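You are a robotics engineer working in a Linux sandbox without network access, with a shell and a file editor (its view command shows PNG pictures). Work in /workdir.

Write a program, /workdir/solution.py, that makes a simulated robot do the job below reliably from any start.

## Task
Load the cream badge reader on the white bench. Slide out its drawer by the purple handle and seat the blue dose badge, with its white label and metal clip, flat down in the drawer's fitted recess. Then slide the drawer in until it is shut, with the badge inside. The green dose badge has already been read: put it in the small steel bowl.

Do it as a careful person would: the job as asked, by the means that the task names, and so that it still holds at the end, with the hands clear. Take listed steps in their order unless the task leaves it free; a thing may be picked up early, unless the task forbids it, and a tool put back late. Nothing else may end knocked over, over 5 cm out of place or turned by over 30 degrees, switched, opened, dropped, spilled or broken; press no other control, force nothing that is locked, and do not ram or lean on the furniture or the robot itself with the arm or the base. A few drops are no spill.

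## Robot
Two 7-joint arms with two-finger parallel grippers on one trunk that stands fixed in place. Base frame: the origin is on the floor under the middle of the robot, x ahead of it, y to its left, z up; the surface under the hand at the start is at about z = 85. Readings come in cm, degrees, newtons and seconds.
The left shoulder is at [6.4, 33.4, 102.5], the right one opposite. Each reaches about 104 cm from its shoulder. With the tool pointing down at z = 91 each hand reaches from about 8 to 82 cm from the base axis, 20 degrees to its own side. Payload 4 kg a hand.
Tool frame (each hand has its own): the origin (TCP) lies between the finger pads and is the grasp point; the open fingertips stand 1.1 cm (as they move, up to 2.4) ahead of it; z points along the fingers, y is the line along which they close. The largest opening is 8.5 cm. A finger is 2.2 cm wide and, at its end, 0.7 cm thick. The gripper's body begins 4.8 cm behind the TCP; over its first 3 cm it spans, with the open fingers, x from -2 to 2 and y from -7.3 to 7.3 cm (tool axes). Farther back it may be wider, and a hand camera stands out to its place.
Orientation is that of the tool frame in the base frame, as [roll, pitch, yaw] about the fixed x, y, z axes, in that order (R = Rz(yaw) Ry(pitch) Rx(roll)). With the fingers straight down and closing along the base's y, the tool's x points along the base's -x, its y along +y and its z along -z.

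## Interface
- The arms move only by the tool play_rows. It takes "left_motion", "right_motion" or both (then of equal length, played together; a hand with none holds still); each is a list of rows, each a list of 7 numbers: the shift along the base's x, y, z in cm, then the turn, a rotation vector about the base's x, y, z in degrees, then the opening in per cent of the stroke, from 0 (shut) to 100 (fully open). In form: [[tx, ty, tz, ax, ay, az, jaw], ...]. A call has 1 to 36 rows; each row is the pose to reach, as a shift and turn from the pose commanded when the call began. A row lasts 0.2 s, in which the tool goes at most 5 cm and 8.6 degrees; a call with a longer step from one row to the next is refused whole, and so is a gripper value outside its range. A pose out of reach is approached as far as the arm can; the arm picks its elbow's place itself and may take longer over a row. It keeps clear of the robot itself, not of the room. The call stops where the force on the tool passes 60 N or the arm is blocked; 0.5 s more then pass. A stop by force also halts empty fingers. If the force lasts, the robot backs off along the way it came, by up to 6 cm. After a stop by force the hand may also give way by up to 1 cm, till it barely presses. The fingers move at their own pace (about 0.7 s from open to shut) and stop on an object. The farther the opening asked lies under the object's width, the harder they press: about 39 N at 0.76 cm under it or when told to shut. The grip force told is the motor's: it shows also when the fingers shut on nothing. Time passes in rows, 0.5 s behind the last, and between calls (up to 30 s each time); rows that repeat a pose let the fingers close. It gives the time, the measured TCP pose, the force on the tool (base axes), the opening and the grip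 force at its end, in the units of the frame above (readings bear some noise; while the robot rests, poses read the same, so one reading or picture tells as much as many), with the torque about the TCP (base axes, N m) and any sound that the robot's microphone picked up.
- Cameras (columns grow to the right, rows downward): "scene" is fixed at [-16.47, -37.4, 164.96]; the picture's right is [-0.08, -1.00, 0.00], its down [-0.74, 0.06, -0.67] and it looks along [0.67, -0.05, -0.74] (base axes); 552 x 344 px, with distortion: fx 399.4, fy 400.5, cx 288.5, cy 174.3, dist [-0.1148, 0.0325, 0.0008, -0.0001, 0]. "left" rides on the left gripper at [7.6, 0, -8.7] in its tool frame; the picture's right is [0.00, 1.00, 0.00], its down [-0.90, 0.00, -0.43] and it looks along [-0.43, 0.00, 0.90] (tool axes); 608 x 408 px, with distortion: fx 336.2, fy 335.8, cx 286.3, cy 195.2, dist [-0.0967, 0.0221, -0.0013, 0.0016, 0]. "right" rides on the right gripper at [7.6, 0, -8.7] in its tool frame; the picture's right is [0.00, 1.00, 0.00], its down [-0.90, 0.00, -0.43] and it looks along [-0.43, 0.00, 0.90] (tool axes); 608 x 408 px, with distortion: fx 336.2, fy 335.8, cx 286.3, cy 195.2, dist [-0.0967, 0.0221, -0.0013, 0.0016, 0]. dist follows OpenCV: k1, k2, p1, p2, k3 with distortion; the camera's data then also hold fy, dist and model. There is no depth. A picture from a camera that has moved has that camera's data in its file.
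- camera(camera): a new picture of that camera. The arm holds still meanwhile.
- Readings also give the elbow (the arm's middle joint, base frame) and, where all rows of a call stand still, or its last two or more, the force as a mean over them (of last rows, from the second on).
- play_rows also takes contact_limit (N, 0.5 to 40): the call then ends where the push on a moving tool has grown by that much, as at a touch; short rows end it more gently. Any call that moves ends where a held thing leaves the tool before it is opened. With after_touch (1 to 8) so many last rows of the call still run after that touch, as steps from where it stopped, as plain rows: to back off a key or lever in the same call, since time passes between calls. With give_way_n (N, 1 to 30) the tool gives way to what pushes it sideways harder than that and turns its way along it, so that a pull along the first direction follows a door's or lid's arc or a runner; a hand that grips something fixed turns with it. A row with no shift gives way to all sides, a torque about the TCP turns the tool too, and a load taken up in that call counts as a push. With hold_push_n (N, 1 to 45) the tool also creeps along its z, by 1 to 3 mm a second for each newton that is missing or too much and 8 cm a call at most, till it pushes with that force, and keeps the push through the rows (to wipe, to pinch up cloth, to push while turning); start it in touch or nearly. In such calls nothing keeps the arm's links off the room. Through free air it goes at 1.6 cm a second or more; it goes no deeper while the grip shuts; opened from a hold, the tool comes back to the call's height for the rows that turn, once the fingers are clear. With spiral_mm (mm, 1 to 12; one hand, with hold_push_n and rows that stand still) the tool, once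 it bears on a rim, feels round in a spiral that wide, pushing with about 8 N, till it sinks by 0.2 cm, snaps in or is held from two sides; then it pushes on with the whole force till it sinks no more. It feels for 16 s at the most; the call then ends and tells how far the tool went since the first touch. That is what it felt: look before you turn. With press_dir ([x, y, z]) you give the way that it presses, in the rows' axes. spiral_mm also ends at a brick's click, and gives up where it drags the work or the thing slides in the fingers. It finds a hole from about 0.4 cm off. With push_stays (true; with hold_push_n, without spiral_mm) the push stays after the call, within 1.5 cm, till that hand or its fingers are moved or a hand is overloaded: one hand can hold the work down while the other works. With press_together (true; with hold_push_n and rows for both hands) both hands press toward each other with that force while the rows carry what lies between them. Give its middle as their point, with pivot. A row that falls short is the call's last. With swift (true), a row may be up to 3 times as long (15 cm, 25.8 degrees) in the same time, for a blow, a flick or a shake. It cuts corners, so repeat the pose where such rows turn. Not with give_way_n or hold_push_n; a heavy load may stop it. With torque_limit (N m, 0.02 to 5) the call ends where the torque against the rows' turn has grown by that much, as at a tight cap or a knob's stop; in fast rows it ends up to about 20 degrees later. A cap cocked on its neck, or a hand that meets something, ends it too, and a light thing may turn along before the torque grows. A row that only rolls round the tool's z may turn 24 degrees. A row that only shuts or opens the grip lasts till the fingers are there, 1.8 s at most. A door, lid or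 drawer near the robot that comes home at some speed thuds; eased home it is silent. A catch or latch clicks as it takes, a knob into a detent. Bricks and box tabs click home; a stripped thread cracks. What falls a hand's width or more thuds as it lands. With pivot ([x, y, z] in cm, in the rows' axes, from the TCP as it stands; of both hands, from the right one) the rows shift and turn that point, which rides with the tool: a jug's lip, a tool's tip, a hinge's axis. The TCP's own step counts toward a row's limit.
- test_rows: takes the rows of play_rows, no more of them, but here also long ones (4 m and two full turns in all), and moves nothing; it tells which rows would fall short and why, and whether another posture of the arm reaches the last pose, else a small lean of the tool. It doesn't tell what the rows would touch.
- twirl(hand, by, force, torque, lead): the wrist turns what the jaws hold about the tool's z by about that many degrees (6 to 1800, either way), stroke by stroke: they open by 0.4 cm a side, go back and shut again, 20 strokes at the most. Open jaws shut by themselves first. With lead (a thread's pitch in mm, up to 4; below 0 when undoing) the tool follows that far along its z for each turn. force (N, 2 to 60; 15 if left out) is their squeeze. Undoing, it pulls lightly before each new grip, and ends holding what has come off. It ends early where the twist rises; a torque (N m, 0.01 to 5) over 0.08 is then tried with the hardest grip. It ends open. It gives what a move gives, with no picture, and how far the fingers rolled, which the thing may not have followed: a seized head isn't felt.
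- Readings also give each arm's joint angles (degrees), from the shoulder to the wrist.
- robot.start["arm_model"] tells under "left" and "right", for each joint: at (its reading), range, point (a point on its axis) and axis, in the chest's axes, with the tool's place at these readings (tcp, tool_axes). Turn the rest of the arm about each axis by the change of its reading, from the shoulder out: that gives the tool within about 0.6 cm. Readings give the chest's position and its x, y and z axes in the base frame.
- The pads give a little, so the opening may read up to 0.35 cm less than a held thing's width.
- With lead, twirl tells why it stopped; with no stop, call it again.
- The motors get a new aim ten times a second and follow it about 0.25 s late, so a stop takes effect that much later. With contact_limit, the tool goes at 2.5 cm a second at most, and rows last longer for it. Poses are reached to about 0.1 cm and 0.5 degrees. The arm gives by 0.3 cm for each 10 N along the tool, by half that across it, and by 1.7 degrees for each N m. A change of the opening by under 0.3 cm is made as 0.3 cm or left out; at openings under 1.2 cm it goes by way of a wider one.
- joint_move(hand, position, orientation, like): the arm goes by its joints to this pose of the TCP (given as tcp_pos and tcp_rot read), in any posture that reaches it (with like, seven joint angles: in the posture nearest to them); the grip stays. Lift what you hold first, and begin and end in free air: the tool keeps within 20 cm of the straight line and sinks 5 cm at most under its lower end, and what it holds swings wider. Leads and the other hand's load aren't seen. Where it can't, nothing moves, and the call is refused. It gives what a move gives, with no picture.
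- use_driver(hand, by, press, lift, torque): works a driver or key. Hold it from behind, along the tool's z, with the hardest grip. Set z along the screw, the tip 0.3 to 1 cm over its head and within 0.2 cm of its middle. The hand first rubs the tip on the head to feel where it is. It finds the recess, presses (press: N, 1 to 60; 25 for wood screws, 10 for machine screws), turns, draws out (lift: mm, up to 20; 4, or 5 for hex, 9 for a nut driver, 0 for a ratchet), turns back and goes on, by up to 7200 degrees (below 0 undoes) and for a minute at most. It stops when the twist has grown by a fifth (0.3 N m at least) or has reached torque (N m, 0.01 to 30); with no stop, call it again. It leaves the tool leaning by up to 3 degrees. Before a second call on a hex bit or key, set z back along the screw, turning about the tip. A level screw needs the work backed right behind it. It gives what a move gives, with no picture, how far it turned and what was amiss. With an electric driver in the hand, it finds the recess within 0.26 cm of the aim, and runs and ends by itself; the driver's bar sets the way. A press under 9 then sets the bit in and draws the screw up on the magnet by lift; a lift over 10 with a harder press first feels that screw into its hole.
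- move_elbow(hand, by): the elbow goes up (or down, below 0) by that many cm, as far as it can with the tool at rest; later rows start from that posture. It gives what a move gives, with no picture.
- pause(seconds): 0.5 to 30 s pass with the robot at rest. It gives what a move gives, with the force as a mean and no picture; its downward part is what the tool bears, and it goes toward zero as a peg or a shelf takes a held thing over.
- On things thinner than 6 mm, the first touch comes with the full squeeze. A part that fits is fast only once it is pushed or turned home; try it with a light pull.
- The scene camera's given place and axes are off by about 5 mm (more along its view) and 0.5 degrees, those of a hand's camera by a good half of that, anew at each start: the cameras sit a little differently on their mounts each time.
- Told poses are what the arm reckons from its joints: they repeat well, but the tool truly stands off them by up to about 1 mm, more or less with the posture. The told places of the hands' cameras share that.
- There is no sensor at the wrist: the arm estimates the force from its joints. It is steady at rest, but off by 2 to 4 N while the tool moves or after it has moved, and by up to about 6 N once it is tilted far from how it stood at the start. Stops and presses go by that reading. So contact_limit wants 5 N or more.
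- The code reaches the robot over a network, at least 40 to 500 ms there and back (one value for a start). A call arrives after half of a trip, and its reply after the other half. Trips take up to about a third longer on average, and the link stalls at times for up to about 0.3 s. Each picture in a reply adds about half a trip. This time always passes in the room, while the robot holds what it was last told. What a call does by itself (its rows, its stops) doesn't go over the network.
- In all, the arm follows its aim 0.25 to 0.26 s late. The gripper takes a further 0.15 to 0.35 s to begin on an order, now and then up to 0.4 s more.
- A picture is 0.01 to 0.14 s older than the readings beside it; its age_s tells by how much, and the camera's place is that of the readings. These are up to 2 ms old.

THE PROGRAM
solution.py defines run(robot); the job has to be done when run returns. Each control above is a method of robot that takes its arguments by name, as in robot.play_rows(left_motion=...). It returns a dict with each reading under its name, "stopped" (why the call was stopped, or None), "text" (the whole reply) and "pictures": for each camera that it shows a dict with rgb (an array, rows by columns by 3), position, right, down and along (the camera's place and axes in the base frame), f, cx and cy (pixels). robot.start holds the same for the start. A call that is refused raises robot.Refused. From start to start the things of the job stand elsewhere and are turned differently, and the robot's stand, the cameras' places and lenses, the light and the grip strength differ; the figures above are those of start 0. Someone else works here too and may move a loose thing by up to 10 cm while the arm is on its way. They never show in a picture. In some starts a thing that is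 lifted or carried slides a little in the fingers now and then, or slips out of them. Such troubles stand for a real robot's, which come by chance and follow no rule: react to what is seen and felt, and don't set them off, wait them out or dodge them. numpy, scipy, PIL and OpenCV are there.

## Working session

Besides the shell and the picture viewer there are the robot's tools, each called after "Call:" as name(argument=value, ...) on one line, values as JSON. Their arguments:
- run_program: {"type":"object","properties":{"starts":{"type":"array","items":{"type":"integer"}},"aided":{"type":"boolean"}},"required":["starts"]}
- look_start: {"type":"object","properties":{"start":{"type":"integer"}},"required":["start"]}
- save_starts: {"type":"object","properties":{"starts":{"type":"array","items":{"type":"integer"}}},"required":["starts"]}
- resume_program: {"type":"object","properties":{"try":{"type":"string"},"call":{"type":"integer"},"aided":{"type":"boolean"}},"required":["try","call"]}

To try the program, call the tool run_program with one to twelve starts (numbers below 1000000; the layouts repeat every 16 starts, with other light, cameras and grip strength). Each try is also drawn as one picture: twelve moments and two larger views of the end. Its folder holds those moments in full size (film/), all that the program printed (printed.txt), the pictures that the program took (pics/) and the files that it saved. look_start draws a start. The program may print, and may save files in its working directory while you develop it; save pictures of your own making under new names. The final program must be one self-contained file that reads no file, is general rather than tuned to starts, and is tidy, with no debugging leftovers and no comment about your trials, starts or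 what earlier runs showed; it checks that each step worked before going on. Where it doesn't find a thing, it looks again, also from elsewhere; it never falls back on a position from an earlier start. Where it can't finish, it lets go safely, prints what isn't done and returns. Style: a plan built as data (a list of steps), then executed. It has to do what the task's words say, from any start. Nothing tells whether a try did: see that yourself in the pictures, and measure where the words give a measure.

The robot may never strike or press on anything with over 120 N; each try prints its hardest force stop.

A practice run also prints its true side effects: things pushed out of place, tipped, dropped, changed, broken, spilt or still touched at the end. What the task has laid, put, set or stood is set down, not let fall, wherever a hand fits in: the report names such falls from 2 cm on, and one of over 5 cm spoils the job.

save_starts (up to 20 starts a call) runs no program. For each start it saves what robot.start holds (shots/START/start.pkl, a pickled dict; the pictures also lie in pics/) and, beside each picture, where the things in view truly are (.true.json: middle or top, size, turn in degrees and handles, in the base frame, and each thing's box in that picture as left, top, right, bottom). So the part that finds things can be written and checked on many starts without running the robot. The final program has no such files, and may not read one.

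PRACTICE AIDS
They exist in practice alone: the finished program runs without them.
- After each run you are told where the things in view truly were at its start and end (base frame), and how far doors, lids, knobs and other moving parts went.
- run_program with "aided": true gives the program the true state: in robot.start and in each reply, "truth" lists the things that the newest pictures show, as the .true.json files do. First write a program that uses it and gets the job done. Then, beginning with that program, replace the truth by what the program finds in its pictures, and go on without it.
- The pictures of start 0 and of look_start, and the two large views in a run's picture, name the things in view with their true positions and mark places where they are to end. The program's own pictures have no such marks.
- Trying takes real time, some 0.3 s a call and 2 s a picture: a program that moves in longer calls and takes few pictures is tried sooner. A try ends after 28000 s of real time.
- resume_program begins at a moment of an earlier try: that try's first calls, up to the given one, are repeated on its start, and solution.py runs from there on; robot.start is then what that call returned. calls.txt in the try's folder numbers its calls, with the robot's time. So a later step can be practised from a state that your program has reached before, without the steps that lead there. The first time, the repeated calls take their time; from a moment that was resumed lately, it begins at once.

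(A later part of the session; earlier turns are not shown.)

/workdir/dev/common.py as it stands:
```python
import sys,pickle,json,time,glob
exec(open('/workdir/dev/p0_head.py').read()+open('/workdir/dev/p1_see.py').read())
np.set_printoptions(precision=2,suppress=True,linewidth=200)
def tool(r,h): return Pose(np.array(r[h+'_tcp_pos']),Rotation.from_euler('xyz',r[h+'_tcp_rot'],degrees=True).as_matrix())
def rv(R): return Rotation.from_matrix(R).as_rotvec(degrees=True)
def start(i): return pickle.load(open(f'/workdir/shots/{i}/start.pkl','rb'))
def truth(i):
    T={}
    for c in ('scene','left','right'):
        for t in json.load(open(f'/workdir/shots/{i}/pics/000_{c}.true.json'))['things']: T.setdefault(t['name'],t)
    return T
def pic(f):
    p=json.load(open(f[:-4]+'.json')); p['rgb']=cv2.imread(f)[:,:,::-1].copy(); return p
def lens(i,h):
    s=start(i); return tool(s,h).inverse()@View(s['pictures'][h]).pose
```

```bash
cd /workdir && ls dev runs && cat dev/build.sh && cat dev/p0_head.py dev/p1_see.py
```

```text
dev:
base.py
build.sh
cam.py
common.py
ex1.py
ex2.py
ex3.py
harness.py
kin.py
lg.sh
m1.py
m10.py
m11.py
m2.py
m3.py
m4.py
m5.py
m6.py
m7.py
m8.py
m9.py
mont.py
p0_head.py
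p1_see.py
p2_arm.py
p3_job.py
p9_debug.py
t_cal.py
t_det.py
t_lab.py
t_sur.py

runs:
002_start0
003_start0
004_start15
005_start0
005_start5
005_start7
006_start0
006_start7
007_start1
007_start2
007_start3
007_start4
007_start5
007_start6
008_start10
008_start11
008_start12
008_start13
008_start14
008_start15
008_start4
008_start8
008_start9
#!/bin/bash
cd /workdir/dev; cat p0_head.py p1_see.py p2_arm.py p3_job.py "$@" > ../solution.py; python3 -m py_compile ../solution.py && rm -rf ../__pycache__
"""Load the badge reader with the blue dose badge and put the green one in the steel bowl.

Lengths are in cm, angles in degrees, forces in N; places are in the robot's base frame.
"""
from dataclasses import dataclass
from itertools import product

import cv2
import numpy as np
from scipy.ndimage import map_coordinates
from scipy.optimize import least_squares
from scipy.spatial.transform import Rotation

UP = np.array([0.0, 0.0, 1.0])
BENCH = 85.0

# Badge frame: x towards the clip, z out of the label, origin in the middle of the coloured body.
BADGE_HALF = np.array([2.8, 1.8, 0.45])
CLIP_END = 3.85
CLIP_BOX = ((3.3, 0.0, 0.0), (0.55, 0.66, 0.35))
LABEL_CORNERS = np.array([(-2.2, -1.4, 0.0), (-2.2, 1.4, 0.0), (1.4, 1.4, 0.0), (1.4, -1.4, 0.0)])
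# Outlines are lists of (from, to, outward direction).
LABEL_OUTLINE = np.array([((-2.2, -1.2, 0.45), (-2.2, 1.2, 0.45), (-1, 0, 0)),
                          ((1.4, -1.2, 0.45), (1.4, 1.2, 0.45), (1, 0, 0)),
                          ((-2.0, -1.4, 0.45), (1.2, -1.4, 0.45), (0, -1, 0)),
                          ((-2.0, 1.4, 0.45), (1.2, 1.4, 0.45), (0, 1, 0))])

# Drawer frame: x into the reader, origin in the middle of the handle. Boxes are (middle, half size).
HANDLE_HEIGHT, HANDLE_WIDTH = BENCH + 3.6, 2.8
HANDLE_BOX = ((0.3, 0.0, 0.05), (1.25, 1.38, 0.6))
PLATE_BOX = ((1.96, 0.0, 0.04), (0.5, 4.17, 1.93))
READER_BOX = ((13.6, 0.0, 1.9), (11.0, 9.0, 5.5))
TRAY_BOXES = (((7.2, 0.0, -1.35), (4.75, 3.4, 0.25)),
              ((7.2, 3.2, -0.72), (4.75, 0.2, 0.38)), ((7.2, -3.2, -0.72), (4.75, 0.2, 0.38)),
              ((2.8, 0.0, -0.72), (0.35, 3.4, 0.38)), ((11.75, 0.0, -0.72), (0.2, 3.4, 0.38)))
RECESS_MIDDLE, RECESS_HALF = np.array([7.35, 0.0, -1.1]), np.array([4.2, 3.0])
TRAVEL = 9.8

BOWL_RIM, BOWL_FLOOR = BENCH + 4.4, BENCH + 0.35
RIM_OUTER, RIM_INNER, FLOOR_RADIUS = 3.63, 3.17, 2.66

STROKE, FINGER_HALF_WIDTH, FINGER_THICKNESS = 8.5, 1.1, 0.7
# An open finger pad as its camera sees it, in the tool frame.
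FINGER_OUTLINE = np.array([((0.92, 4.4, 1.1), (0.92, 4.86, 1.1), (0, 0, 1)),
                           ((0.7, 4.25, 1.22), (-0.5, 4.25, 1.22), (0, -1, 0)),
                           ((-1.12, 4.25, 0.4), (-1.12, 4.25, -2.1), (0, -1, 0)),
                           ((0.92, 5.01, 0.8), (0.92, 5.01, 0.3), (0, 1, 0))])
SQUEEZE, RELEASE_GAP = 0.7, 0.5
CLEAR_HEIGHT = BENCH + 16
LIFT, HOVER, BOWL_HOVER = 7.0, 4.5, 6.0
STANDING_PITCH = 60

LABEL_BLOOM = 0.25  # pixels by which a white edge seems to spread
HUES = {"purple": (248, 292), "blue": (204, 234), "green": (112, 158)}


# ---------------------------------------------------------------- geometry

@dataclass
class Pose:
    p: np.ndarray
    R: np.ndarray

    def __matmul__(self, other):
        return Pose(self.at(other.p), self.R @ other.R)

    def at(self, points):
        return np.asarray(points, float) @ self.R.T + self.p

    def inverse(self):
        return Pose(-self.R.T @ self.p, self.R.T)

    def moved(self, shift):
        return Pose(self.p + shift, self.R)

    def slid(self, x=0.0, y=0.0, z=0.0):
        return Pose(self.at([x, y, z]), self.R)

    def turned(self, x=0.0, y=0.0, z=0.0):
        return Pose(self.p, self.R @ turn(x, y, z))

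    @property
    def heading(self):
        return bearing(self.R[:, 0])

    @property
    def tilt(self):
        return np.degrees(np.arccos(np.clip(self.R[2, 2], -1, 1)))


def turn(x=0.0, y=0.0, z=0.0):
    return Rotation.from_rotvec([x, y, z], degrees=True).as_matrix()


def turn_between(a, b):
    return Rotation.from_matrix(b.R @ a.R.T).as_rotvec(degrees=True)


def unit(vector):
    return vector / max(np.linalg.norm(vector), 1e-9)


def bearing(vector):
    return np.degrees(np.arctan2(vector[1], vector[0]))


def wrap(angle):
    return (angle + 180.0) % 360.0 - 180.0


def apart(a, b):
    """Distance between two places as seen from above."""
    return float(np.hypot(a[0] - b[0], a[1] - b[1]))


def corners(middle, half):
    signs = np.array([[x, y, z] for x in (-1, 1) for y in (-1, 1) for z in (-1, 1)])
    return np.asarray(middle, float) + signs * np.asarray(half, float)


def lattice(middle, half, count=3):
    axes = [np.linspace(m - h, m + h, count) for m, h in zip(middle, half)]
    return np.stack(np.meshgrid(*axes), axis=-1).reshape(-1, 3)


def fingertip(width):
    """How far the fingertips stand ahead of the TCP at this opening (a parallel linkage)."""
    return np.sqrt(5.72 ** 2 - (3.706 - (STROKE - width) / 2) ** 2) - 3.258


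# ---------------------------------------------------------------- seeing

class View:
    """One picture with its camera; `mount` corrects the camera's told pose."""

    def __init__(self, picture, mount=None):
        u, _, vt = np.linalg.svd(np.array([picture[k] for k in ("right", "down", "along")], float).T)
        self.pose = Pose(np.array(picture["position"], float), u @ vt)
        if mount is not None:
            self.pose = self.pose @ mount
        self.f = picture["f"]
        self.K = np.array([[self.f, 0, picture["cx"]], [0, picture.get("fy", self.f), picture["cy"]], [0, 0, 1.0]])
        self.dist = np.array(picture.get("dist", np.zeros(5)), float)
        rgb = cv2.GaussianBlur(np.asarray(picture["rgb"], np.float32), (0, 0), 0.6)
        pale = rgb[np.ptp(rgb, axis=2) < 0.3 * rgb.max(axis=2) + 1]
        white = np.median(pale[pale.sum(axis=1) >= np.percentile(pale.sum(axis=1), 60)], axis=0)
        rgb = (rgb / np.maximum(white, 1)).astype(np.float32)
        self.grey = rgb.mean(axis=2)
        self.hue, self.saturation, self.value = cv2.split(cv2.cvtColor(rgb, cv2.COLOR_RGB2HSV))
        self.chroma = self.saturation * self.value
        self.size = np.array(self.grey.shape[::-1])

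    def pixels(self, points, pose=None):
        """Where points show in the picture; far outside it for those that are not in front."""
        seen = (pose or self.pose).inverse().at(points)
        xy = seen[..., :2] / np.maximum(seen[..., 2:], 1e-3)
        x, y, r2 = xy[..., 0], xy[..., 1], (xy ** 2).sum(axis=-1)
        k1, k2, p1, p2, k3 = self.dist
        gain = 1 + r2 * (k1 + r2 * (k2 + r2 * k3))
        bent = np.stack([x * gain + 2 * p1 * x * y + p2 * (r2 + 2 * x * x),
                         y * gain + 2 * p2 * x * y + p1 * (r2 + 2 * y * y)], axis=-1)
        return np.where((r2 < 3)[..., None], bent * np.diag(self.K)[:2] + self.K[:2, 2], -1e3)

    def straightened(self, pixels):
        return cv2.undistortPoints(np.asarray(pixels, float).reshape(-1, 1, 2), self.K, self.dist)[:, 0]

    def on_level(self, pixels, z):
        xy = self.straightened(pixels)
        rays = np.c_[xy, np.ones(len(xy))] @ self.pose.R.T
        return self.pose.p + rays * ((z - self.pose.p[2]) / np.minimum(rays[:, 2:], -1e-3))

    def along(self, pose, outline, count):
        """Points along an outline, and the outward normal that each has in the picture."""
        normals = []
        for start, end, outwards in outline:
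            first, last, outside = self.pixels(pose.at([start, end, start + outwards]))
            normal = unit(np.array([first[1] - last[1], last[0] - first[0]]))
            normals += [normal * np.sign(normal @ (outside - first))] * count
        return np.vstack([np.linspace(start, end, count) for start, end, _ in outline]), np.array(normals)

    def from_above(self, layer, xs, ys, z):
        """A layer of the picture laid onto the level z (NaN where the camera does not look)."""
        grid = np.stack([*np.meshgrid(xs, ys), np.full((len(ys), len(xs)), z)], axis=-1)
        where = self.pixels(grid).astype(np.float32)
        return cv2.remap(layer, where[..., 0], where[..., 1], cv2.INTER_LINEAR, borderValue=np.nan)

    def blobs(self, colour):
        """Patches of one colour. Sheen and blur wash colours out, so several strengths are tried."""
        low, high = HUES[colour]
        tinted = (self.hue > low) & (self.hue < high) & (self.chroma > 0.055)
        square, found = np.ones((3, 3), np.uint8), []
        for strength in (0.28, 0.18, 0.1):
            mask = np.pad(tinted & (self.saturation > strength), 2).astype(np.uint8)
            mask = cv2.morphologyEx(mask, cv2.MORPH_CLOSE, square)[2:-2, 2:-2]
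            count, labels = cv2.connectedComponents(cv2.dilate(mask, square))
            sizes = np.bincount(labels[mask > 0], minlength=count)
            found += [Blob(self, colour, (labels == i) & (mask > 0)) for i in np.argsort(-sizes)[:12] if sizes[i] >= 10]
        return found


class Blob:
    """A coloured patch in a view, to which solids can be fitted by their outline."""

    def __init__(self, view, colour, patch):
        self.view, self.patch = view, patch
        contours, _ = cv2.findContours(patch.astype(np.uint8), cv2.RETR_EXTERNAL, cv2.CHAIN_APPROX_NONE)
        edge = np.vstack([contour[:, 0] for contour in contours])
        self.filled = np.zeros(patch.shape, np.uint8)
        if colour == "purple":
            cv2.drawContours(self.filled, contours, -1, 1, -1)
        else:
            cv2.fillConvexPoly(self.filled, cv2.convexHull(edge), 1)
            edge = cv2.findContours(self.filled, cv2.RETR_EXTERNAL, cv2.CHAIN_APPROX_NONE)[0][0][:, 0]
        self.area = int(self.filled.sum())
        self.middle = np.argwhere(self.filled).mean(axis=0)[::-1]
        inside = np.all((edge > 1) & (edge < view.size - 2), axis=1)
        self.whole = bool(inside.all())
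        self.edge = edge[inside] if inside.sum() >= 8 else edge
        self.outline = view.straightened(self.edge[::1 + len(self.edge) // 200]) * view.f

    def misfit(self, pose, boxes, bevel=0.2):
        """Signed distance in pixels of each outline point from the outline of bevelled boxes."""
        to_camera = self.view.pose.inverse() @ pose
        gaps = []
        for middle, half in boxes:
            seen = to_camera.at(corners(middle, np.subtract(half, bevel)))
            depth = np.maximum(seen[:, 2:], 1.0)
            flat = seen[:, :2] / depth * self.view.f
            hull = flat[cv2.convexHull(flat.astype(np.float32), returnPoints=False)[:, 0]]
            side, offset = np.roll(hull, -1, axis=0) - hull, self.outline[:, None] - hull
            share = np.clip((offset * side).sum(-1) / np.maximum((side ** 2).sum(-1), 1e-9), 0, 1)
            gap = np.linalg.norm(offset - share[..., None] * side, axis=-1).min(axis=1)
            within = (side[:, 0] * offset[..., 1] - side[:, 1] * offset[..., 0] >= 0).all(axis=1)
            gaps.append(np.where(within, -gap, gap) - bevel * self.view.f / depth.mean())
        return np.min(gaps, axis=0) + 0.5

    def overlap(self, pose, boxes):
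        """Shared area over joint area of this patch and the boxes' picture."""
        drawn = np.zeros_like(self.filled)
        for middle, half in boxes:
            at = self.view.pixels(pose.at(corners(middle, np.subtract(half, 0.08))))
            cv2.fillConvexPoly(drawn, cv2.convexHull(np.int32(np.clip(at, -2e3, 2e3) * 8)), 1, shift=3)
        return (drawn & self.filled).sum() / (drawn | self.filled).sum()

    def fit(self, boxes, guess, freedom):
        pose = adjust(guess, freedom, lambda pose: self.misfit(pose, boxes))
        return Sighting(pose, self.overlap(pose, boxes), self)


# The shifts (0 to 2) and turns (3 to 5) in a pose's own frame that a fit may change.
LEVEL, FREE = (0, 1, 5), (0, 1, 2, 3, 4, 5)
DRAWER_BOXES, BADGE_BOXES = (HANDLE_BOX, PLATE_BOX), (((0.0, 0.0, 0.0), BADGE_HALF),)
BADGE_POINTS = np.vstack([lattice(*BADGE_BOXES[0], 9), lattice(*CLIP_BOX)])


def adjust(guess, freedom, misfit):
    """The pose near the guess with the least misfit, outliers counting little."""
    def pose_of(values):
        change = np.zeros(6)
        change[list(freedom)] = values
        return guess @ Pose(change[:3], turn(*(change[3:] * 20)))

    best = np.zeros(len(freedom))
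    for loss, scale in (("soft_l1", 2.0), ("cauchy", 1.0)):
        best = least_squares(lambda values: misfit(pose_of(values)), best, loss=loss, f_scale=scale,
                             max_nfev=30, xtol=1e-4, ftol=1e-4).x
    return pose_of(best)


def sample(layer, pixels):
    return map_coordinates(layer, [pixels[..., 1], pixels[..., 0]], order=1, mode="nearest")


def steepest(rise_at, pixels, normals, reach):
    """For each pixel the place along its normal with the steepest rise, and that rise."""
    offsets = np.arange(-reach, reach + 0.05, 0.1)
    rises = rise_at(pixels + offsets[:, None, None] * normals)
    return pixels + offsets[rises.argmax(axis=0), None] * normals, rises.max(axis=0)


@dataclass
class Sighting:
    pose: Pose
    match: float
    blob: Blob = None


def on_worktop(place):
    return place[0] > -10 and 20 < np.hypot(place[0], place[1]) < 125


def best_first(sightings, spacing=3.0):
    """The sightings by their match, with only the best one for each place."""
    kept = []
    for seen in sorted(sightings, key=lambda seen: -seen.match):
        if all(apart(seen.pose.p, other.pose.p) > spacing for other in kept):
            kept.append(seen)
    return kept


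def drawers_in(view):
    """Purple patches that could be the drawer's front, the best match first."""
    found = []
    for blob in view.blobs("purple"):
        place = view.on_level(blob.middle, HANDLE_HEIGHT + 0.4)[0] - 0.4 * UP
        if on_worktop(place) and 5 < blob.area * (np.linalg.norm(place - view.pose.p) / view.f) ** 2 < 70:
            guesses = [Pose(place, turn(z=bearing(place) + swing)).slid(x=-1.0) for swing in range(-90, 91, 45)]
            fits = [blob.fit(DRAWER_BOXES, guess, LEVEL) for guess in guesses]
            found += [seen for seen in fits if abs(wrap(seen.pose.heading - bearing(place))) < 100]
    return best_first(found)


def badges_in(view, colour, level=BENCH):
    """Patches that could be this badge lying flat on that level, the best match first."""
    found = []
    for blob in view.blobs(colour):
        footprint = view.on_level(blob.edge, level + BADGE_HALF[2])
        (x, y), (a, b), angle = cv2.minAreaRect(footprint[:, :2].astype(np.float32))
        if on_worktop((x, y)) and 3 < a * b < 70:
            guess = Pose(np.array([x, y, level + BADGE_HALF[2]]), turn(z=angle if a > b else angle + 90))
            found.append(blob.fit(BADGE_BOXES, guess, LEVEL))
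    return best_first(found)


def label_guesses(blob):
    """Poses of a badge whose label would fill the hole in this patch."""
    view = blob.view
    hole = cv2.morphologyEx(blob.filled * ~blob.patch, cv2.MORPH_OPEN, np.ones((3, 3), np.uint8))
    contours, _ = cv2.findContours(hole, cv2.RETR_EXTERNAL, cv2.CHAIN_APPROX_SIMPLE)
    hull = cv2.convexHull(max(contours, key=cv2.contourArea)) if contours else ()
    if len(hull) < 4 or cv2.contourArea(hull) < 0.15 * blob.area:
        return []
    quad = cv2.approxPolyN(hull, 4).reshape(-1, 2).astype(float)
    guesses = []
    for first in range(4):
        _, turns, places, _ = cv2.solvePnPGeneric(LABEL_CORNERS, np.roll(quad, first, axis=0), view.K, view.dist,
                                                  flags=cv2.SOLVEPNP_IPPE)
        guesses += [(view.pose @ Pose(place[:, 0], cv2.Rodrigues(vector)[0])).slid(z=-BADGE_HALF[2])
                    for vector, place in zip(turns, places)]
    return [guess for guess in guesses if np.isfinite(guess.p).all() and blob.overlap(guess, BADGE_BOXES) > 0.5]


def on_label(view, pose, freedom):
    """The badge's exact pose from the edges of its label, with the share of those edges that agree."""
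    for reach in (6, 3, 1.5):
        points, normals = view.along(pose, LABEL_OUTLINE, 12)
        edge, rise = steepest(lambda at: sample(view.chroma, at + normals) - sample(view.chroma, at - normals),
                              view.pixels(pose.at(points)), normals, reach)

        def misfit(pose):
            return ((view.pixels(pose.at(points)) - edge) * normals).sum(axis=1)[rise > 0.03] + LABEL_BLOOM

        if (rise > 0.03).mean() < 0.4:
            return Sighting(pose, 0.0)
        pose = adjust(pose, freedom, misfit)
    return Sighting(pose, (np.abs(misfit(pose)) < 0.8).sum() / len(points))


def labelled_badge(view, colour, expected=None):
    """The badge's pose in any attitude, if a close view shows its label."""
    found = []
    for blob in [blob for blob in view.blobs(colour) if blob.area > 500 and blob.whole]:
        for guess in label_guesses(blob) + ([] if expected is None else [expected]):
            seen = on_label(view, guess, FREE)
            overlap = blob.overlap(seen.pose, BADGE_BOXES)
            if seen.match > 0.65 and overlap > 0.6 and BENCH - 0.5 < seen.pose.p[2]:
                surprise = seen.pose.tilt if expected is None else np.linalg.norm(turn_between(seen.pose, expected))
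                found.append(Sighting(seen.pose, seen.match + overlap - surprise / 400))
    return best_first(found)[0].pose if found else None


def upturned_badge(view, colour, near):
    """The pose of a badge near that place that shows its plain back; its clip may be at either end."""
    levels = (BENCH, HANDLE_HEIGHT + RECESS_MIDDLE[2], BOWL_RIM)
    found = best_first([seen for level in levels for seen in badges_in(view, colour, level)
                        if seen.blob.whole and seen.blob.patch.sum() > 0.7 * seen.blob.area and apart(seen.pose.p, near) < 15])
    if found and found[0].match < 0.9:
        found = best_first([found[0].blob.fit(BADGE_BOXES, found[0].pose.moved(UP).turned(x, y), FREE)
                            for x, y in ((30, 0), (-30, 0), (0, 30), (0, -30))])
    return found[0].pose.turned(x=180) if found and found[0].match > 0.85 and found[0].pose.p[2] > BENCH else None


def lies_on(badge, level):
    return badge.tilt < 12 and abs(badge.p[2] - BADGE_HALF[2] - level) < 0.75


def laid_flat(view, badge, level):
    """The exact pose of a labelled badge that is known to lie on this level."""
    place = view.on_level(view.pixels(badge.p), level + BADGE_HALF[2])[0]
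    return on_label(view, Pose(place, turn(z=badge.heading)), LEVEL).pose


def ring(radius, count=32):
    angles = np.arange(count) * 2 * np.pi / count
    return radius * np.stack([np.cos(angles), np.sin(angles)], axis=1)


def around(layer, radius, step):
    """The layer's values on a ring about each of its cells, one plane for each direction."""
    return np.stack([cv2.warpAffine(layer, np.float32([[1, 0, -dx], [0, 1, -dy]]), layer.shape[::-1],
                                    borderValue=np.nan) for dx, dy in ring(radius / step)])


def bowls_in(view):
    """Places where a round, colourless, dark cup of the bowl's size stands out from the pale bench."""
    step = 0.4
    xs, ys = np.arange(-5, 115, step), np.arange(-110, 110, step)
    grey = view.from_above(view.grey, xs, ys, BOWL_RIM)
    inner, outer = around(grey, RIM_INNER - 0.4, step), around(grey, RIM_OUTER + 0.5, step)
    contrast = np.clip((outer - inner) / (outer + 0.15) / 0.35, -0.5, 1) * np.clip(outer / 0.5, 0, 1)
    score = np.nan_to_num(contrast).mean(axis=0)
    peaks = np.argwhere((score == cv2.dilate(score, np.ones((11, 11), np.uint8))) & (score > 0.3))
    places = [place for place in (np.array([xs[j], ys[i], BOWL_RIM]) for i, j in peaks) if on_worktop(place)]
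    rims = [rim_near(view, place) for place in places if bowl_likeness(view, place) > 0.15]
    return best_first([Sighting(rim.pose, rim.match ** 2 * bowl_likeness(view, rim.pose.p)) for rim in rims], 8.0)


def bowl_likeness(view, place):
    """Near 1 where the inner wall is dark and clear bench lies all round."""
    def rings(radii):
        points = np.vstack([np.c_[place[:2] + ring(radius), np.full(32, BOWL_RIM)] for radius in radii])
        at = view.pixels(points)
        shown = np.all((at > 0) & (at < view.size - 1), axis=1)
        rays = points[shown] - view.pose.p
        deeper = [points[shown] - rays * depth / rays[:, 2:] - place for depth in (2.0, BOWL_RIM - BOWL_FLOOR)]
        x, y = np.int32(at[shown]).T
        return view.grey[y, x], view.chroma[y, x] > 0.2, np.linalg.norm(np.array(deeper)[..., :2], axis=2)

    outside, tinted_outside, off_axis = rings((4.3, 5.2, 6.5))
    beside = off_axis.min(axis=0) > RIM_OUTER
    inside, tinted_inside, off_axis = rings((0.8, 1.5, 2.1, 2.7))
    wall = inside[off_axis[1] > RIM_INNER]
    if beside.sum() < 40 or len(wall) < 8:
        return 0.0
    bench = np.percentile(outside[beside], 65)
    clear = ((outside > 0.5 * bench) & ~tinted_outside)[beside].mean()
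    return float((wall < 0.7 * bench).mean() * clear ** 2 * (1 - tinted_inside.mean()) * min(bench / 0.6, 1))


def rim_near(view, place):
    """The bowl's exact place from both edges of its rim, and the share of the rim that shows."""
    step, span = 0.06, 6.3
    grey = view.from_above(view.grey, *(np.arange(-span, span, step) + value for value in place[:2]), BOWL_RIM)
    slope_y, slope_x = np.nan_to_num(np.gradient(cv2.GaussianBlur(grey, (0, 0), 1.5), step))
    rims, (cos, sin) = np.stack([ring(RIM_INNER), ring(RIM_OUTER)]), ring(1.0).T
    middle = np.zeros(2)
    for reach, count in ((2.1, 29), (0.2, 11)):
        offsets = np.linspace(-reach, reach, count)
        middles = middle + np.stack(np.meshgrid(offsets, offsets), axis=-1).reshape(-1, 2)
        x, y = np.moveaxis(np.rint((middles[:, None, None] + rims + span) / step).astype(int), -1, 0)
        dx, dy = slope_x[y, x], slope_y[y, x]
        edges = np.clip(np.abs(dx * cos + dy * sin) - 1.5 * np.abs(dy * cos - dx * sin), 0, 1)
        best = np.sqrt(edges).mean(axis=(1, 2)).argmax()
        middle = middles[best]
    shown = (edges[best].max(axis=0) > 0.06).mean()
    return Sighting(Pose(np.r_[place[:2] + middle, BOWL_RIM], np.eye(3)), float(shown))


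def likely_places(name, views):
    """Where the named thing may be, judging by these views; the best match first."""
    if name == "drawer":
        return best_first([seen for view in views for seen in drawers_in(view) if seen.match > 0.55])
    if name == "bowl":
        return best_first([seen for view in views for seen in bowls_in(view) if seen.match > 0.4])
    return best_first([seen for view in views for seen in badges_in(view, name) if seen.match > 0.5])


def mount_error(view, tool):
    """How a hand's camera sits off its told pose, from the outline of its own wide open fingers.

    Also gives the share of that outline which was found.
    """
    points, normals = view.along(tool, np.vstack([FINGER_OUTLINE, FINGER_OUTLINE * [1, -1, 1]]), 8)
    points = tool.at(points)

    def rise_at(pixels, gap=1.0):
        dark, pale = sample(view.grey, pixels - gap * normals), sample(view.grey, pixels + gap * normals)
        return (pale - dark) * (dark < 0.6)

    def mount_of(values):
        return Pose(values[:3], turn(*values[3:]))

    def misfit(values):
        gaps = ((view.pixels(points, view.pose @ mount_of(values)) - edge) * normals).sum(axis=1)
        return np.r_[gaps[rise > 0.1], values[:3] / 0.5, values[3:] / 0.35]

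    shifts = np.stack(np.meshgrid(np.arange(-20, 21), np.arange(-20, 21)), axis=-1).reshape(-1, 1, 2)
    expected, best = view.pixels(points), np.zeros(6)
    expected = expected + shifts[np.clip(rise_at(expected + shifts, 3.0), -0.3, 0.3).sum(axis=1).argmax()]
    for _ in range(2):
        edge, rise = steepest(rise_at, expected, normals, 6)
        best = least_squares(misfit, best, loss="soft_l1").x
        expected = view.pixels(points, view.pose @ mount_of(best))
    return mount_of(best), float((np.abs(misfit(best)[:-6]) < 1.2).sum() / len(points))
```

```bash
cd /workdir && cat dev/p2_arm.py dev/p9_debug.py dev/harness.py dev/t_cal.py dev/lg.sh
```

```text
# ---------------------------------------------------------------- moving

class Trouble(Exception):
    """A step did not go as intended."""


class NoWay(Trouble):
    """None of the ways offered can be taken."""


def aim(heading, lean):
    """Fingers down with the camera on the side of `heading`, their tips leaning that way."""
    return turn(z=heading) @ turn(y=-lean) @ turn(x=180)


def between(a, b, swing, share):
    """The pose part way from a to b, the heading turning by `swing` in all."""
    first, last = (turn(z=-pose.heading) @ pose.R for pose in (a, b))
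    lean = Rotation.from_matrix(last @ first.T).as_rotvec(degrees=True)
    return Pose(a.p + share * (b.p - a.p), turn(z=a.heading + share * swing) @ turn(*(share * lean)) @ first)


class Arm:
    def __init__(self, robot, name):
        self.robot, self.name, self.reading = robot, name, robot.start
        model = robot.start["arm_model"][name]
        chest = Pose(np.array(robot.start["chest position"]), np.array(robot.start["chest axes"]).T)
        joints = chest.at(model["point"])
        self.shoulder = np.r_[joints[0, :2], joints[1, 2]]
        self.upper_arm, self.forearm, self.hand = np.linalg.norm(
            np.diff([joints[1], joints[3], joints[5], chest.at(model["tcp"])], axis=0), axis=1)
        self.swivel_sense = np.sign(model["axis"][0][2])
        self.roll_sense = -np.sign(np.dot(model["axis"][6], model["tool_axes"][2]))
        self.opening, self.parked = STROKE, False
        self.lens = self.pose.inverse() @ View(robot.start["pictures"][name]).pose
        self.mount, self.mount_share = Pose(np.zeros(3), np.eye(3)), 0.7

    @property
    def pose(self):
        rotation = Rotation.from_euler("xyz", self.reading[self.name + "_tcp_rot"], degrees=True)
        return Pose(np.array(self.reading[self.name + "_tcp_pos"], float), rotation.as_matrix())

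    @property
    def width(self):
        return self.reading[self.name + "_width"]

    @property
    def joints(self):
        return self.reading[self.name + "_joint angles"]

    def look(self, picture=None):
        """A view from the hand's camera, whose mount is calibrated whenever the open fingers show well."""
        view = View(picture or self.robot.camera(camera=self.name)["pictures"][self.name])
        view.tool = view.pose @ self.lens.inverse()
        if self.width > STROKE - 0.1 and self.mount_share < 0.97:
            mount, share = mount_error(view, view.tool)
            if share > self.mount_share:
                self.mount, self.mount_share = mount, share
        view.pose = view.pose @ self.mount
        return view

    def side_of(self, place):
        return bearing(place - self.shoulder)

    def strain(self, *poses):
        """How awkward the worst of these poses is for the arm; infinite if one is out of reach."""
        worst = 0.0
        for pose in poses:
            wrist = pose.at([0, 0, -self.hand]) - self.shoulder
            reach, radius = np.linalg.norm(wrist), max(np.hypot(*wrist[:2]), 0.1)
            if not 26 < reach < self.upper_arm + self.forearm - 0.6:
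                return np.inf
            rise = np.arctan2(wrist[2], radius) + np.arccos(
                (self.upper_arm ** 2 + reach ** 2 - self.forearm ** 2) / (2 * self.upper_arm * reach))
            elbow = self.upper_arm * np.r_[np.cos(rise) * wrist[:2] / radius, np.sin(rise)]
            bend = np.degrees(np.arccos(np.clip((wrist - elbow) @ pose.R[:, 2] / self.forearm, -1, 1)))
            twist = abs(wrap(pose.heading - self.side_of(pose.p)))
            excess = [(reach - 67) / 2.5, (36 - reach) / 5, (24 - radius) / 6, (bend - 100) / 6, (20 - bend) / 20,
                      (twist - 90) / 30]
            worst = max(worst, float((np.maximum(excess, 0) ** 2).sum()))
        return worst

    def legs(self, path):
        """The path from here as (from, to, swing), turning the way that the wrist allows."""
        here, legs = self.pose, []
        twist = wrap(here.heading - self.side_of(here.p))
        if abs(twist) > 135 and twist * self.roll_sense * self.joints[6] < 0:
            twist -= 360 * np.sign(twist)
        for goal in path:
            sweep = wrap(self.side_of(goal.p) - self.side_of(here.p))
            swing = wrap(goal.heading - here.heading)
            if abs(swing) > 45:
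                swing = wrap(goal.heading - self.side_of(goal.p)) - twist + sweep
            count = int(np.ceil(max(abs(swing) / 125, np.linalg.norm(goal.p - here.p) / 70, 1)))
            stops = [between(here, goal, swing, i / count) for i in range(count + 1)]
            legs += [(a, b, swing / count) for a, b in zip(stops, stops[1:])]
            here, twist = goal, twist + swing - sweep
        return legs

    def rows(self, poses):
        here, rows, last = self.pose, [], np.zeros(3)
        for pose in poses:
            vector = turn_between(here, pose)
            other = vector * (1 - 360 / max(np.linalg.norm(vector), 1e-6))
            last = min(vector, other, key=lambda candidate: np.linalg.norm(candidate - last))
            rows.append([float(v) for v in (*(pose.p - here.p), *last, 100 * self.opening / STROKE)])
        return rows

    def reaches(self, path):
        poses = []
        for a, b, swing in self.legs(path):
            count = int(np.ceil(max(np.linalg.norm(turn_between(a, b)) / 40, 1)))
            poses += [between(a, b, swing, i / count) for i in range(1, count + 1)]
        try:
            return "short" not in self.robot.test_rows(**{self.name + "_motion": self.rows(poses)})["text"]
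        except self.robot.Refused:
            return False

    def play(self, poses, **options):
        self.parked = False
        self.reading = self.robot.play_rows(**{self.name + "_motion": self.rows(poses)}, **options)
        return self.reading["stopped"]

    def follow(self, *path):
        """Move through free air, easing in and out of each leg."""
        for _, goal, swing in self.legs(path):
            here = self.pose
            swing += wrap(goal.heading - here.heading - swing)
            size = max(np.linalg.norm(goal.p - here.p) / 4.0, np.linalg.norm(turn_between(here, goal)) / 7.0)
            shares = np.linspace(0, 1, int(np.ceil(1.5 * size)) + 3)[1:]
            stopped = self.play([between(here, goal, swing, s * s * (3 - 2 * s)) for s in shares] + [goal])
            if stopped:
                raise Trouble(stopped)
            if np.linalg.norm(self.pose.p - goal.p) > 1.0 or np.linalg.norm(turn_between(self.pose, goal)) > 4:
                raise Trouble(f"the {self.name} arm fell short")

    def creep(self, goal, step, **options):
        """Move slowly in a straight line, near things or in touch; tells how far short it stopped."""
        here = self.pose
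        count = int(np.clip(np.ceil(np.linalg.norm(goal.p - here.p) / step), 1, 35))
        swing = wrap(goal.heading - here.heading)
        self.play([between(here, goal, swing, i / count) for i in range(1, count + 1)] + [goal], **options)
        return float(np.linalg.norm(goal.p - self.pose.p))

    def grip(self, opening):
        self.opening = opening
        self.play([self.pose] * 3)

    def raised(self, pose):
        """The pose at a height clear of everything on the bench, drawn in as far as the reach demands."""
        pose = pose.moved(UP * max(CLEAR_HEIGHT - pose.p[2], 0))
        wrist = pose.at([0, 0, -self.hand]) - self.shoulder
        radius = np.sqrt(max((self.upper_arm + self.forearm - 1.5) ** 2 - wrist[2] ** 2, 0))
        return pose.moved(-unit(wrist * [1, 1, 0]) * max(np.hypot(*wrist[:2]) - radius, 0))

    def route(self, goal):
        """The way to a goal: direct if it is close by, else above everything on the bench."""
        here = self.pose
        if apart(here.p, goal.p) < 6 and np.linalg.norm(turn_between(here, goal)) < 35:
            return [goal]
        return [self.raised(pose) for pose in (here, goal) if pose.p[2] < CLEAR_HEIGHT - 2] + [goal]

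    def travel(self, choices):
        """Take the empty hand to the first pose of the cheapest choice whose poses can all be reached.

        A choice is (cost, poses, note); the note of the one taken is returned.
        """
        ranked = sorted(((cost + self.strain(*poses), poses, note) for cost, poses, note in choices),
                        key=lambda choice: choice[0])
        ranked = [choice for choice in ranked if np.isfinite(choice[0])][:10]
        self.opening = STROKE
        for fresh_posture in (False, True):
            if fresh_posture and ranked:
                self.unwind()
            for _, poses, note in ranked:
                way = self.route(poses[0])
                if self.reaches(way + list(poses[1:])):
                    self.follow(*way)
                    return note
        raise NoWay(f"the {self.name} arm has no way there")

    def unwind(self):
        """Bring the arm into a plain posture, elbow up and wrist in the middle of its range."""
        if self.pose.p[2] < CLEAR_HEIGHT + 4:
            self.creep(self.raised(self.pose.moved(UP * (CLEAR_HEIGHT + 6 - self.pose.p[2]))), 1.5)
        if self.pose.p[2] < CLEAR_HEIGHT:
            raise Trouble(f"the {self.name} hand cannot rise")
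        side = self.side_of(self.pose.p)
        place = np.r_[self.shoulder[:2] + 38 * turn(z=side)[:2, 0], BENCH + 30]
        self.parked = False
        self.reading = self.robot.joint_move(
            hand=self.name, position=place.tolist(), orientation=[180.0, 0.0, float(side)],
            like=[float(side * self.swivel_sense), 5.0, 0.0, 80.0, 0.0, 95.0, 0.0])

    def look_at(self, target, distance, heading=None, lean=25):
        """Look at a place from that far, with about this heading and lean."""
        heading = self.side_of(target) if heading is None else heading
        choices = []
        for swing in (0, -20, 20, -45, 45, -90, 90):
            for other_lean in (0, 12, 25, 40, 55):
                tool = Pose(np.zeros(3), aim(heading + swing, other_lean))
                sighted = (tool @ self.lens).at([0, -0.15 * distance, distance])
                cost = (swing / 45) ** 2 + ((other_lean - lean) / 20) ** 2
                choices.append((cost, [tool.moved(target - sighted)], None))
        self.travel(choices)
        return self.look()

    def park(self):
        """Draw the hand back to its own side, clear of the bench and of the other arm."""
        if not self.parked:
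            place = np.r_[self.shoulder[:2] + (28, 9 * np.sign(self.shoulder[1])), BENCH + 30]
            self.travel([(swing / 90, [Pose(place, aim(self.side_of(place) + sense * swing, 0))], None)
                         for swing in (0, 60, 120) for sense in (-1, 1)])
            self.parked = True



# ---- dev only
import traceback, time as _time, builtins as _b
_log=open('log.txt','w')
def _p(*a):
    _b.print(*a,file=_log); _log.flush()
def print(*a):
    _b.print(*a); _p('!!!',*a)
class _Spy:
    def __init__(s, robot):
        s._r=robot; s.start=robot.start; s.Refused=robot.Refused; s.n=0
    def __getattr__(s,name):
        f=getattr(s._r,name)
        def g(**kw):
            s.n+=1
            who=[x.name for x in traceback.extract_stack()[:-1] if x.name not in('g','play','carry_out','run','_run','<module>','w','_run_code','follow','look','travel')][-2:]
            try: r=f(**kw)
            except s._r.Refused as e:
                _p(s.n,name,who,'REFUSED',e); raise
            h='left' if 'left_motion' in kw or kw.get('hand')=='left' else 'right'
            if name in('play_rows','joint_move'):
                st=r['stopped'] or ''
                st='TOUCH' if 'as much as was asked' in st else st[:140]
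                _p(s.n,h[0],'/'.join(who),'t',r['time'],r[h+'_tcp_pos'],r[h+'_tcp_rot'],'F',r[h+'_contact_force'],'w',r[h+'_width'],r[h+'_grip_force'],'q',[int(x) for x in r[h+'_joint angles']],'elbow',r[h+'_elbow'],st,r.get('heard') or '')
            elif name=='test_rows':
                if 'short' in r['text']: _p(s.n,'test','/'.join(who),r['text'][:200])
            else:
                _p(s.n,name,*kw.values(),'/'.join(who),*[(t['name'][:5],t['centre'],t.get('yaw'),t.get('tilt')) if t.get('now') is None else ('drawer',t['now']) for t in r.get('truth',[]) or [] if 'dose' in t['name'] or 'galli' in t['name'] or 'reader drawer' in t['name']])
            return r
        return g
def _show(x):
    if isinstance(x,Pose): return f'Pose({x.p.round(2)},{Rotation.from_matrix(x.R).as_euler("xyz",degrees=True).round(1)})'
    if isinstance(x,Sighting): return f'{_show(x.pose)} m={x.match:.2f}'
    if isinstance(x,(list,tuple)): return '['+', '.join(_show(y) for y in x[:2])+']'
    return str(x)
def _wrap(owner,name):
    f=getattr(owner,name) if owner else globals()[name]
    def w(*a,**k):
        r=f(*a,**k); _p('     ',name,'->',_show(r)); return r
    if owner: setattr(owner,name,w)
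    else: globals()[name]=w
for _n in 'badge_in is_seated is_in_bowl is_out is_shut search rim_in'.split():
    if hasattr(Job,_n): _wrap(Job,_n)
for _n in 'mount_error'.split(): _wrap(None,_n)
_run=run
def run(robot):
    _run(_Spy(robot))
def _after(name,get):
    f=getattr(Job,name)
    def w(s,*a,**k):
        r=f(s,*a,**k); _p('     ',name,'->',r if isinstance(r,bool) else '',_show(get(s))); return r
    setattr(Job,name,w)
_after('measure_drawer',lambda s:s.drawer); _after('in_hand',lambda s:s.load.held)
_after('survey',lambda s:str({k:v.p.round().tolist() for k,v in s.last_seen.items()}))
from common import *
import re,ast,os
def shots_of(run):
    """list of dict(file,cam,who,truth,prev) for each camera call in a run's log"""
    files=sorted(f for f in glob.glob(f'/workdir/runs/{run}/pics/*.png') if not os.path.basename(f).startswith('000'))
    out=[];last={}
    lines=open(f'/workdir/runs/{run}/log.txt').read().split('\n')
    for k,l in enumerate(lines):
        m=re.match(r'(\d+) camera (\w+) (\S+) ?(.*)',l)
        if m:
            T={}
            for t in re.findall(r"\('[^()]*\)",m[4]):
                t=ast.literal_eval(t); T[t[0].strip()]=t[1:]
            out.append(dict(file=files[len(out)],cam=m[2],who=m[3],truth=T,n=int(m[1]),w=last.get(m[2][0]),after=lines[k+1:k+3]))
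        m=re.match(r'\d+ ([lr]) .* w ([\d.]+) ',l)
        if m: last[m[1]]=float(m[2])
    return out
_m={}
def mount_of(run,h):
    if (run,h) not in _m:
        i=int(run.split('start')[1]); L=lens(i%16,h)
        best=(0,None)
        for s in shots_of(run):
            if s['cam']==h and s['w'] and s['w']>8.4:
                v=View(pic(s['file'])); m,sh=mount_error(v,v.pose@L.inverse())
                if sh>best[0]: best=(sh,m)
                if sh>0.97: break
        _m[run,h]=(L,best[1])
    return _m[run,h]
def view_of(run,s):
    v=View(pic(s['file']))
    if s['cam']!='scene':
        L,m=mount_of(run,s['cam']); v.tool=v.pose@L.inverse(); v.pose=v.pose@m
    return v
def true_badge(t):
    c,yaw,tilt=t
    R=turn(z=yaw+90); return Pose(np.array(c)+[0,0,0.05*(c[2]==85.4)],R).slid(x=-0.52)
exec(open('/workdir/dev/common.py').read())
A=[]
for i in range(16):
    s=start(i)
    for h in('left','right'):
        m,q=mount_error(View(s['pictures'][h]),tool(s,h)); A.append(np.r_[m.p,rv(m.R),q])
print(np.mean(A,0),np.std(A,0),np.array(A)[:,-1])
L=lens(0,'right')
for f in ['002_start0/v0','002_start0/v1','002_start0/v2','002_start0/v9','003_start0/b0','003_start0/b1','003_start0/w0']:
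    s=pickle.load(open(f'/workdir/runs/{f}.pkl','rb')); v=View(s['pictures']['right'])
    m,q=mount_error(v,v.pose@L.inverse()); print(f,m.p,rv(m.R),round(q,2))
    if f.endswith('v1'): M=m
# drawer dims
B=[]
for n in (0,1,2,3,4,5,7,8,9,10,11,12):
    s=pickle.load(open(f'/workdir/runs/002_start0/v{n}.pkl','rb')); v=View(s['pictures']['right'],M)
    d=[t for t in s['truth'] if t['name']=='badge reader drawer'][0]
    P=Pose(np.array([47.7,-83.4,88.6]),turn(z=-42.5)).slid(x=-d['now'])
    b=max(v.blobs('purple')[:2],key=lambda b:b.overlap(P,DRAWER_BOXES)); print(np.percentile(v.hue[b.patch],[2,50,98])); 
    if n not in(5,9,10,11): B.append((b,P,n))
def boxes(x): return (((x[0],0,x[1]),x[2:5]),((x[5],0,x[6]),x[7:10]))
x0=np.r_[0,0,1.2,1.4,.6,1.8,.3,.5,4.2,1.8,0,0]
def res(x): return np.concatenate([b.misfit(P.slid(y=x[10])@Pose(np.zeros(3),turn(z=x[11])),boxes(x)) for b,P,n in B])
r=least_squares(res,x0,loss='soft_l1'); print(r.x,np.abs(res(r.x)).mean())
for b,P,n in B:
    p,e=fit([b],boxes(r.x),P,LEVEL); print(n,(P.inverse()@p).p,round(p.heading,2),round(e,2),round(b.overlap(p,boxes(r.x)),2))
for f in ['b0','b1','b2','b3','g1','w1']:
    s=pickle.load(open(f'/workdir/runs/003_start0/{f}.pkl','rb')); v=View(s['pictures']['right'],M)
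    for c in('blue','green'):
        for k in badges_in(v,c)[:1]:
            p=by_label(k.blob,k.pose); fr,e=fit([k.blob],BADGE_BOXES,k.pose,FREE)
            print(f,c,round(k.match,2),k.pose.p,None if p is None else (p.slid(x=.52).p,round(p.heading,1)),'free',fr.p,round(fr.tilt,1),round(e,2))
for f in ['w0','w1','w2','w2b','w3','g1']:
    s=pickle.load(open(f'/workdir/runs/003_start0/{f}.pkl','rb')); v=View(s['pictures']['right'],M)
    t=time.time(); k=bowls_in(v); r=rim_near(v,k[0].pose.p) if k else None; print(f,[(x.pose.p[:2],round(x.match,2)) for x in k[:3]],r and (r.pose.p,r.match),time.time()-t)
#!/bin/bash
# lg.sh run from to
sed -n "${2:-1},${3:-9999}p" /workdir/runs/$1/log.txt | sed -e 's/q \[[^]]*\]//; s/elbow \[[^]]*\]//; s/, /,/g; s/  */ /g' | cut -c1-${4:-210}
```

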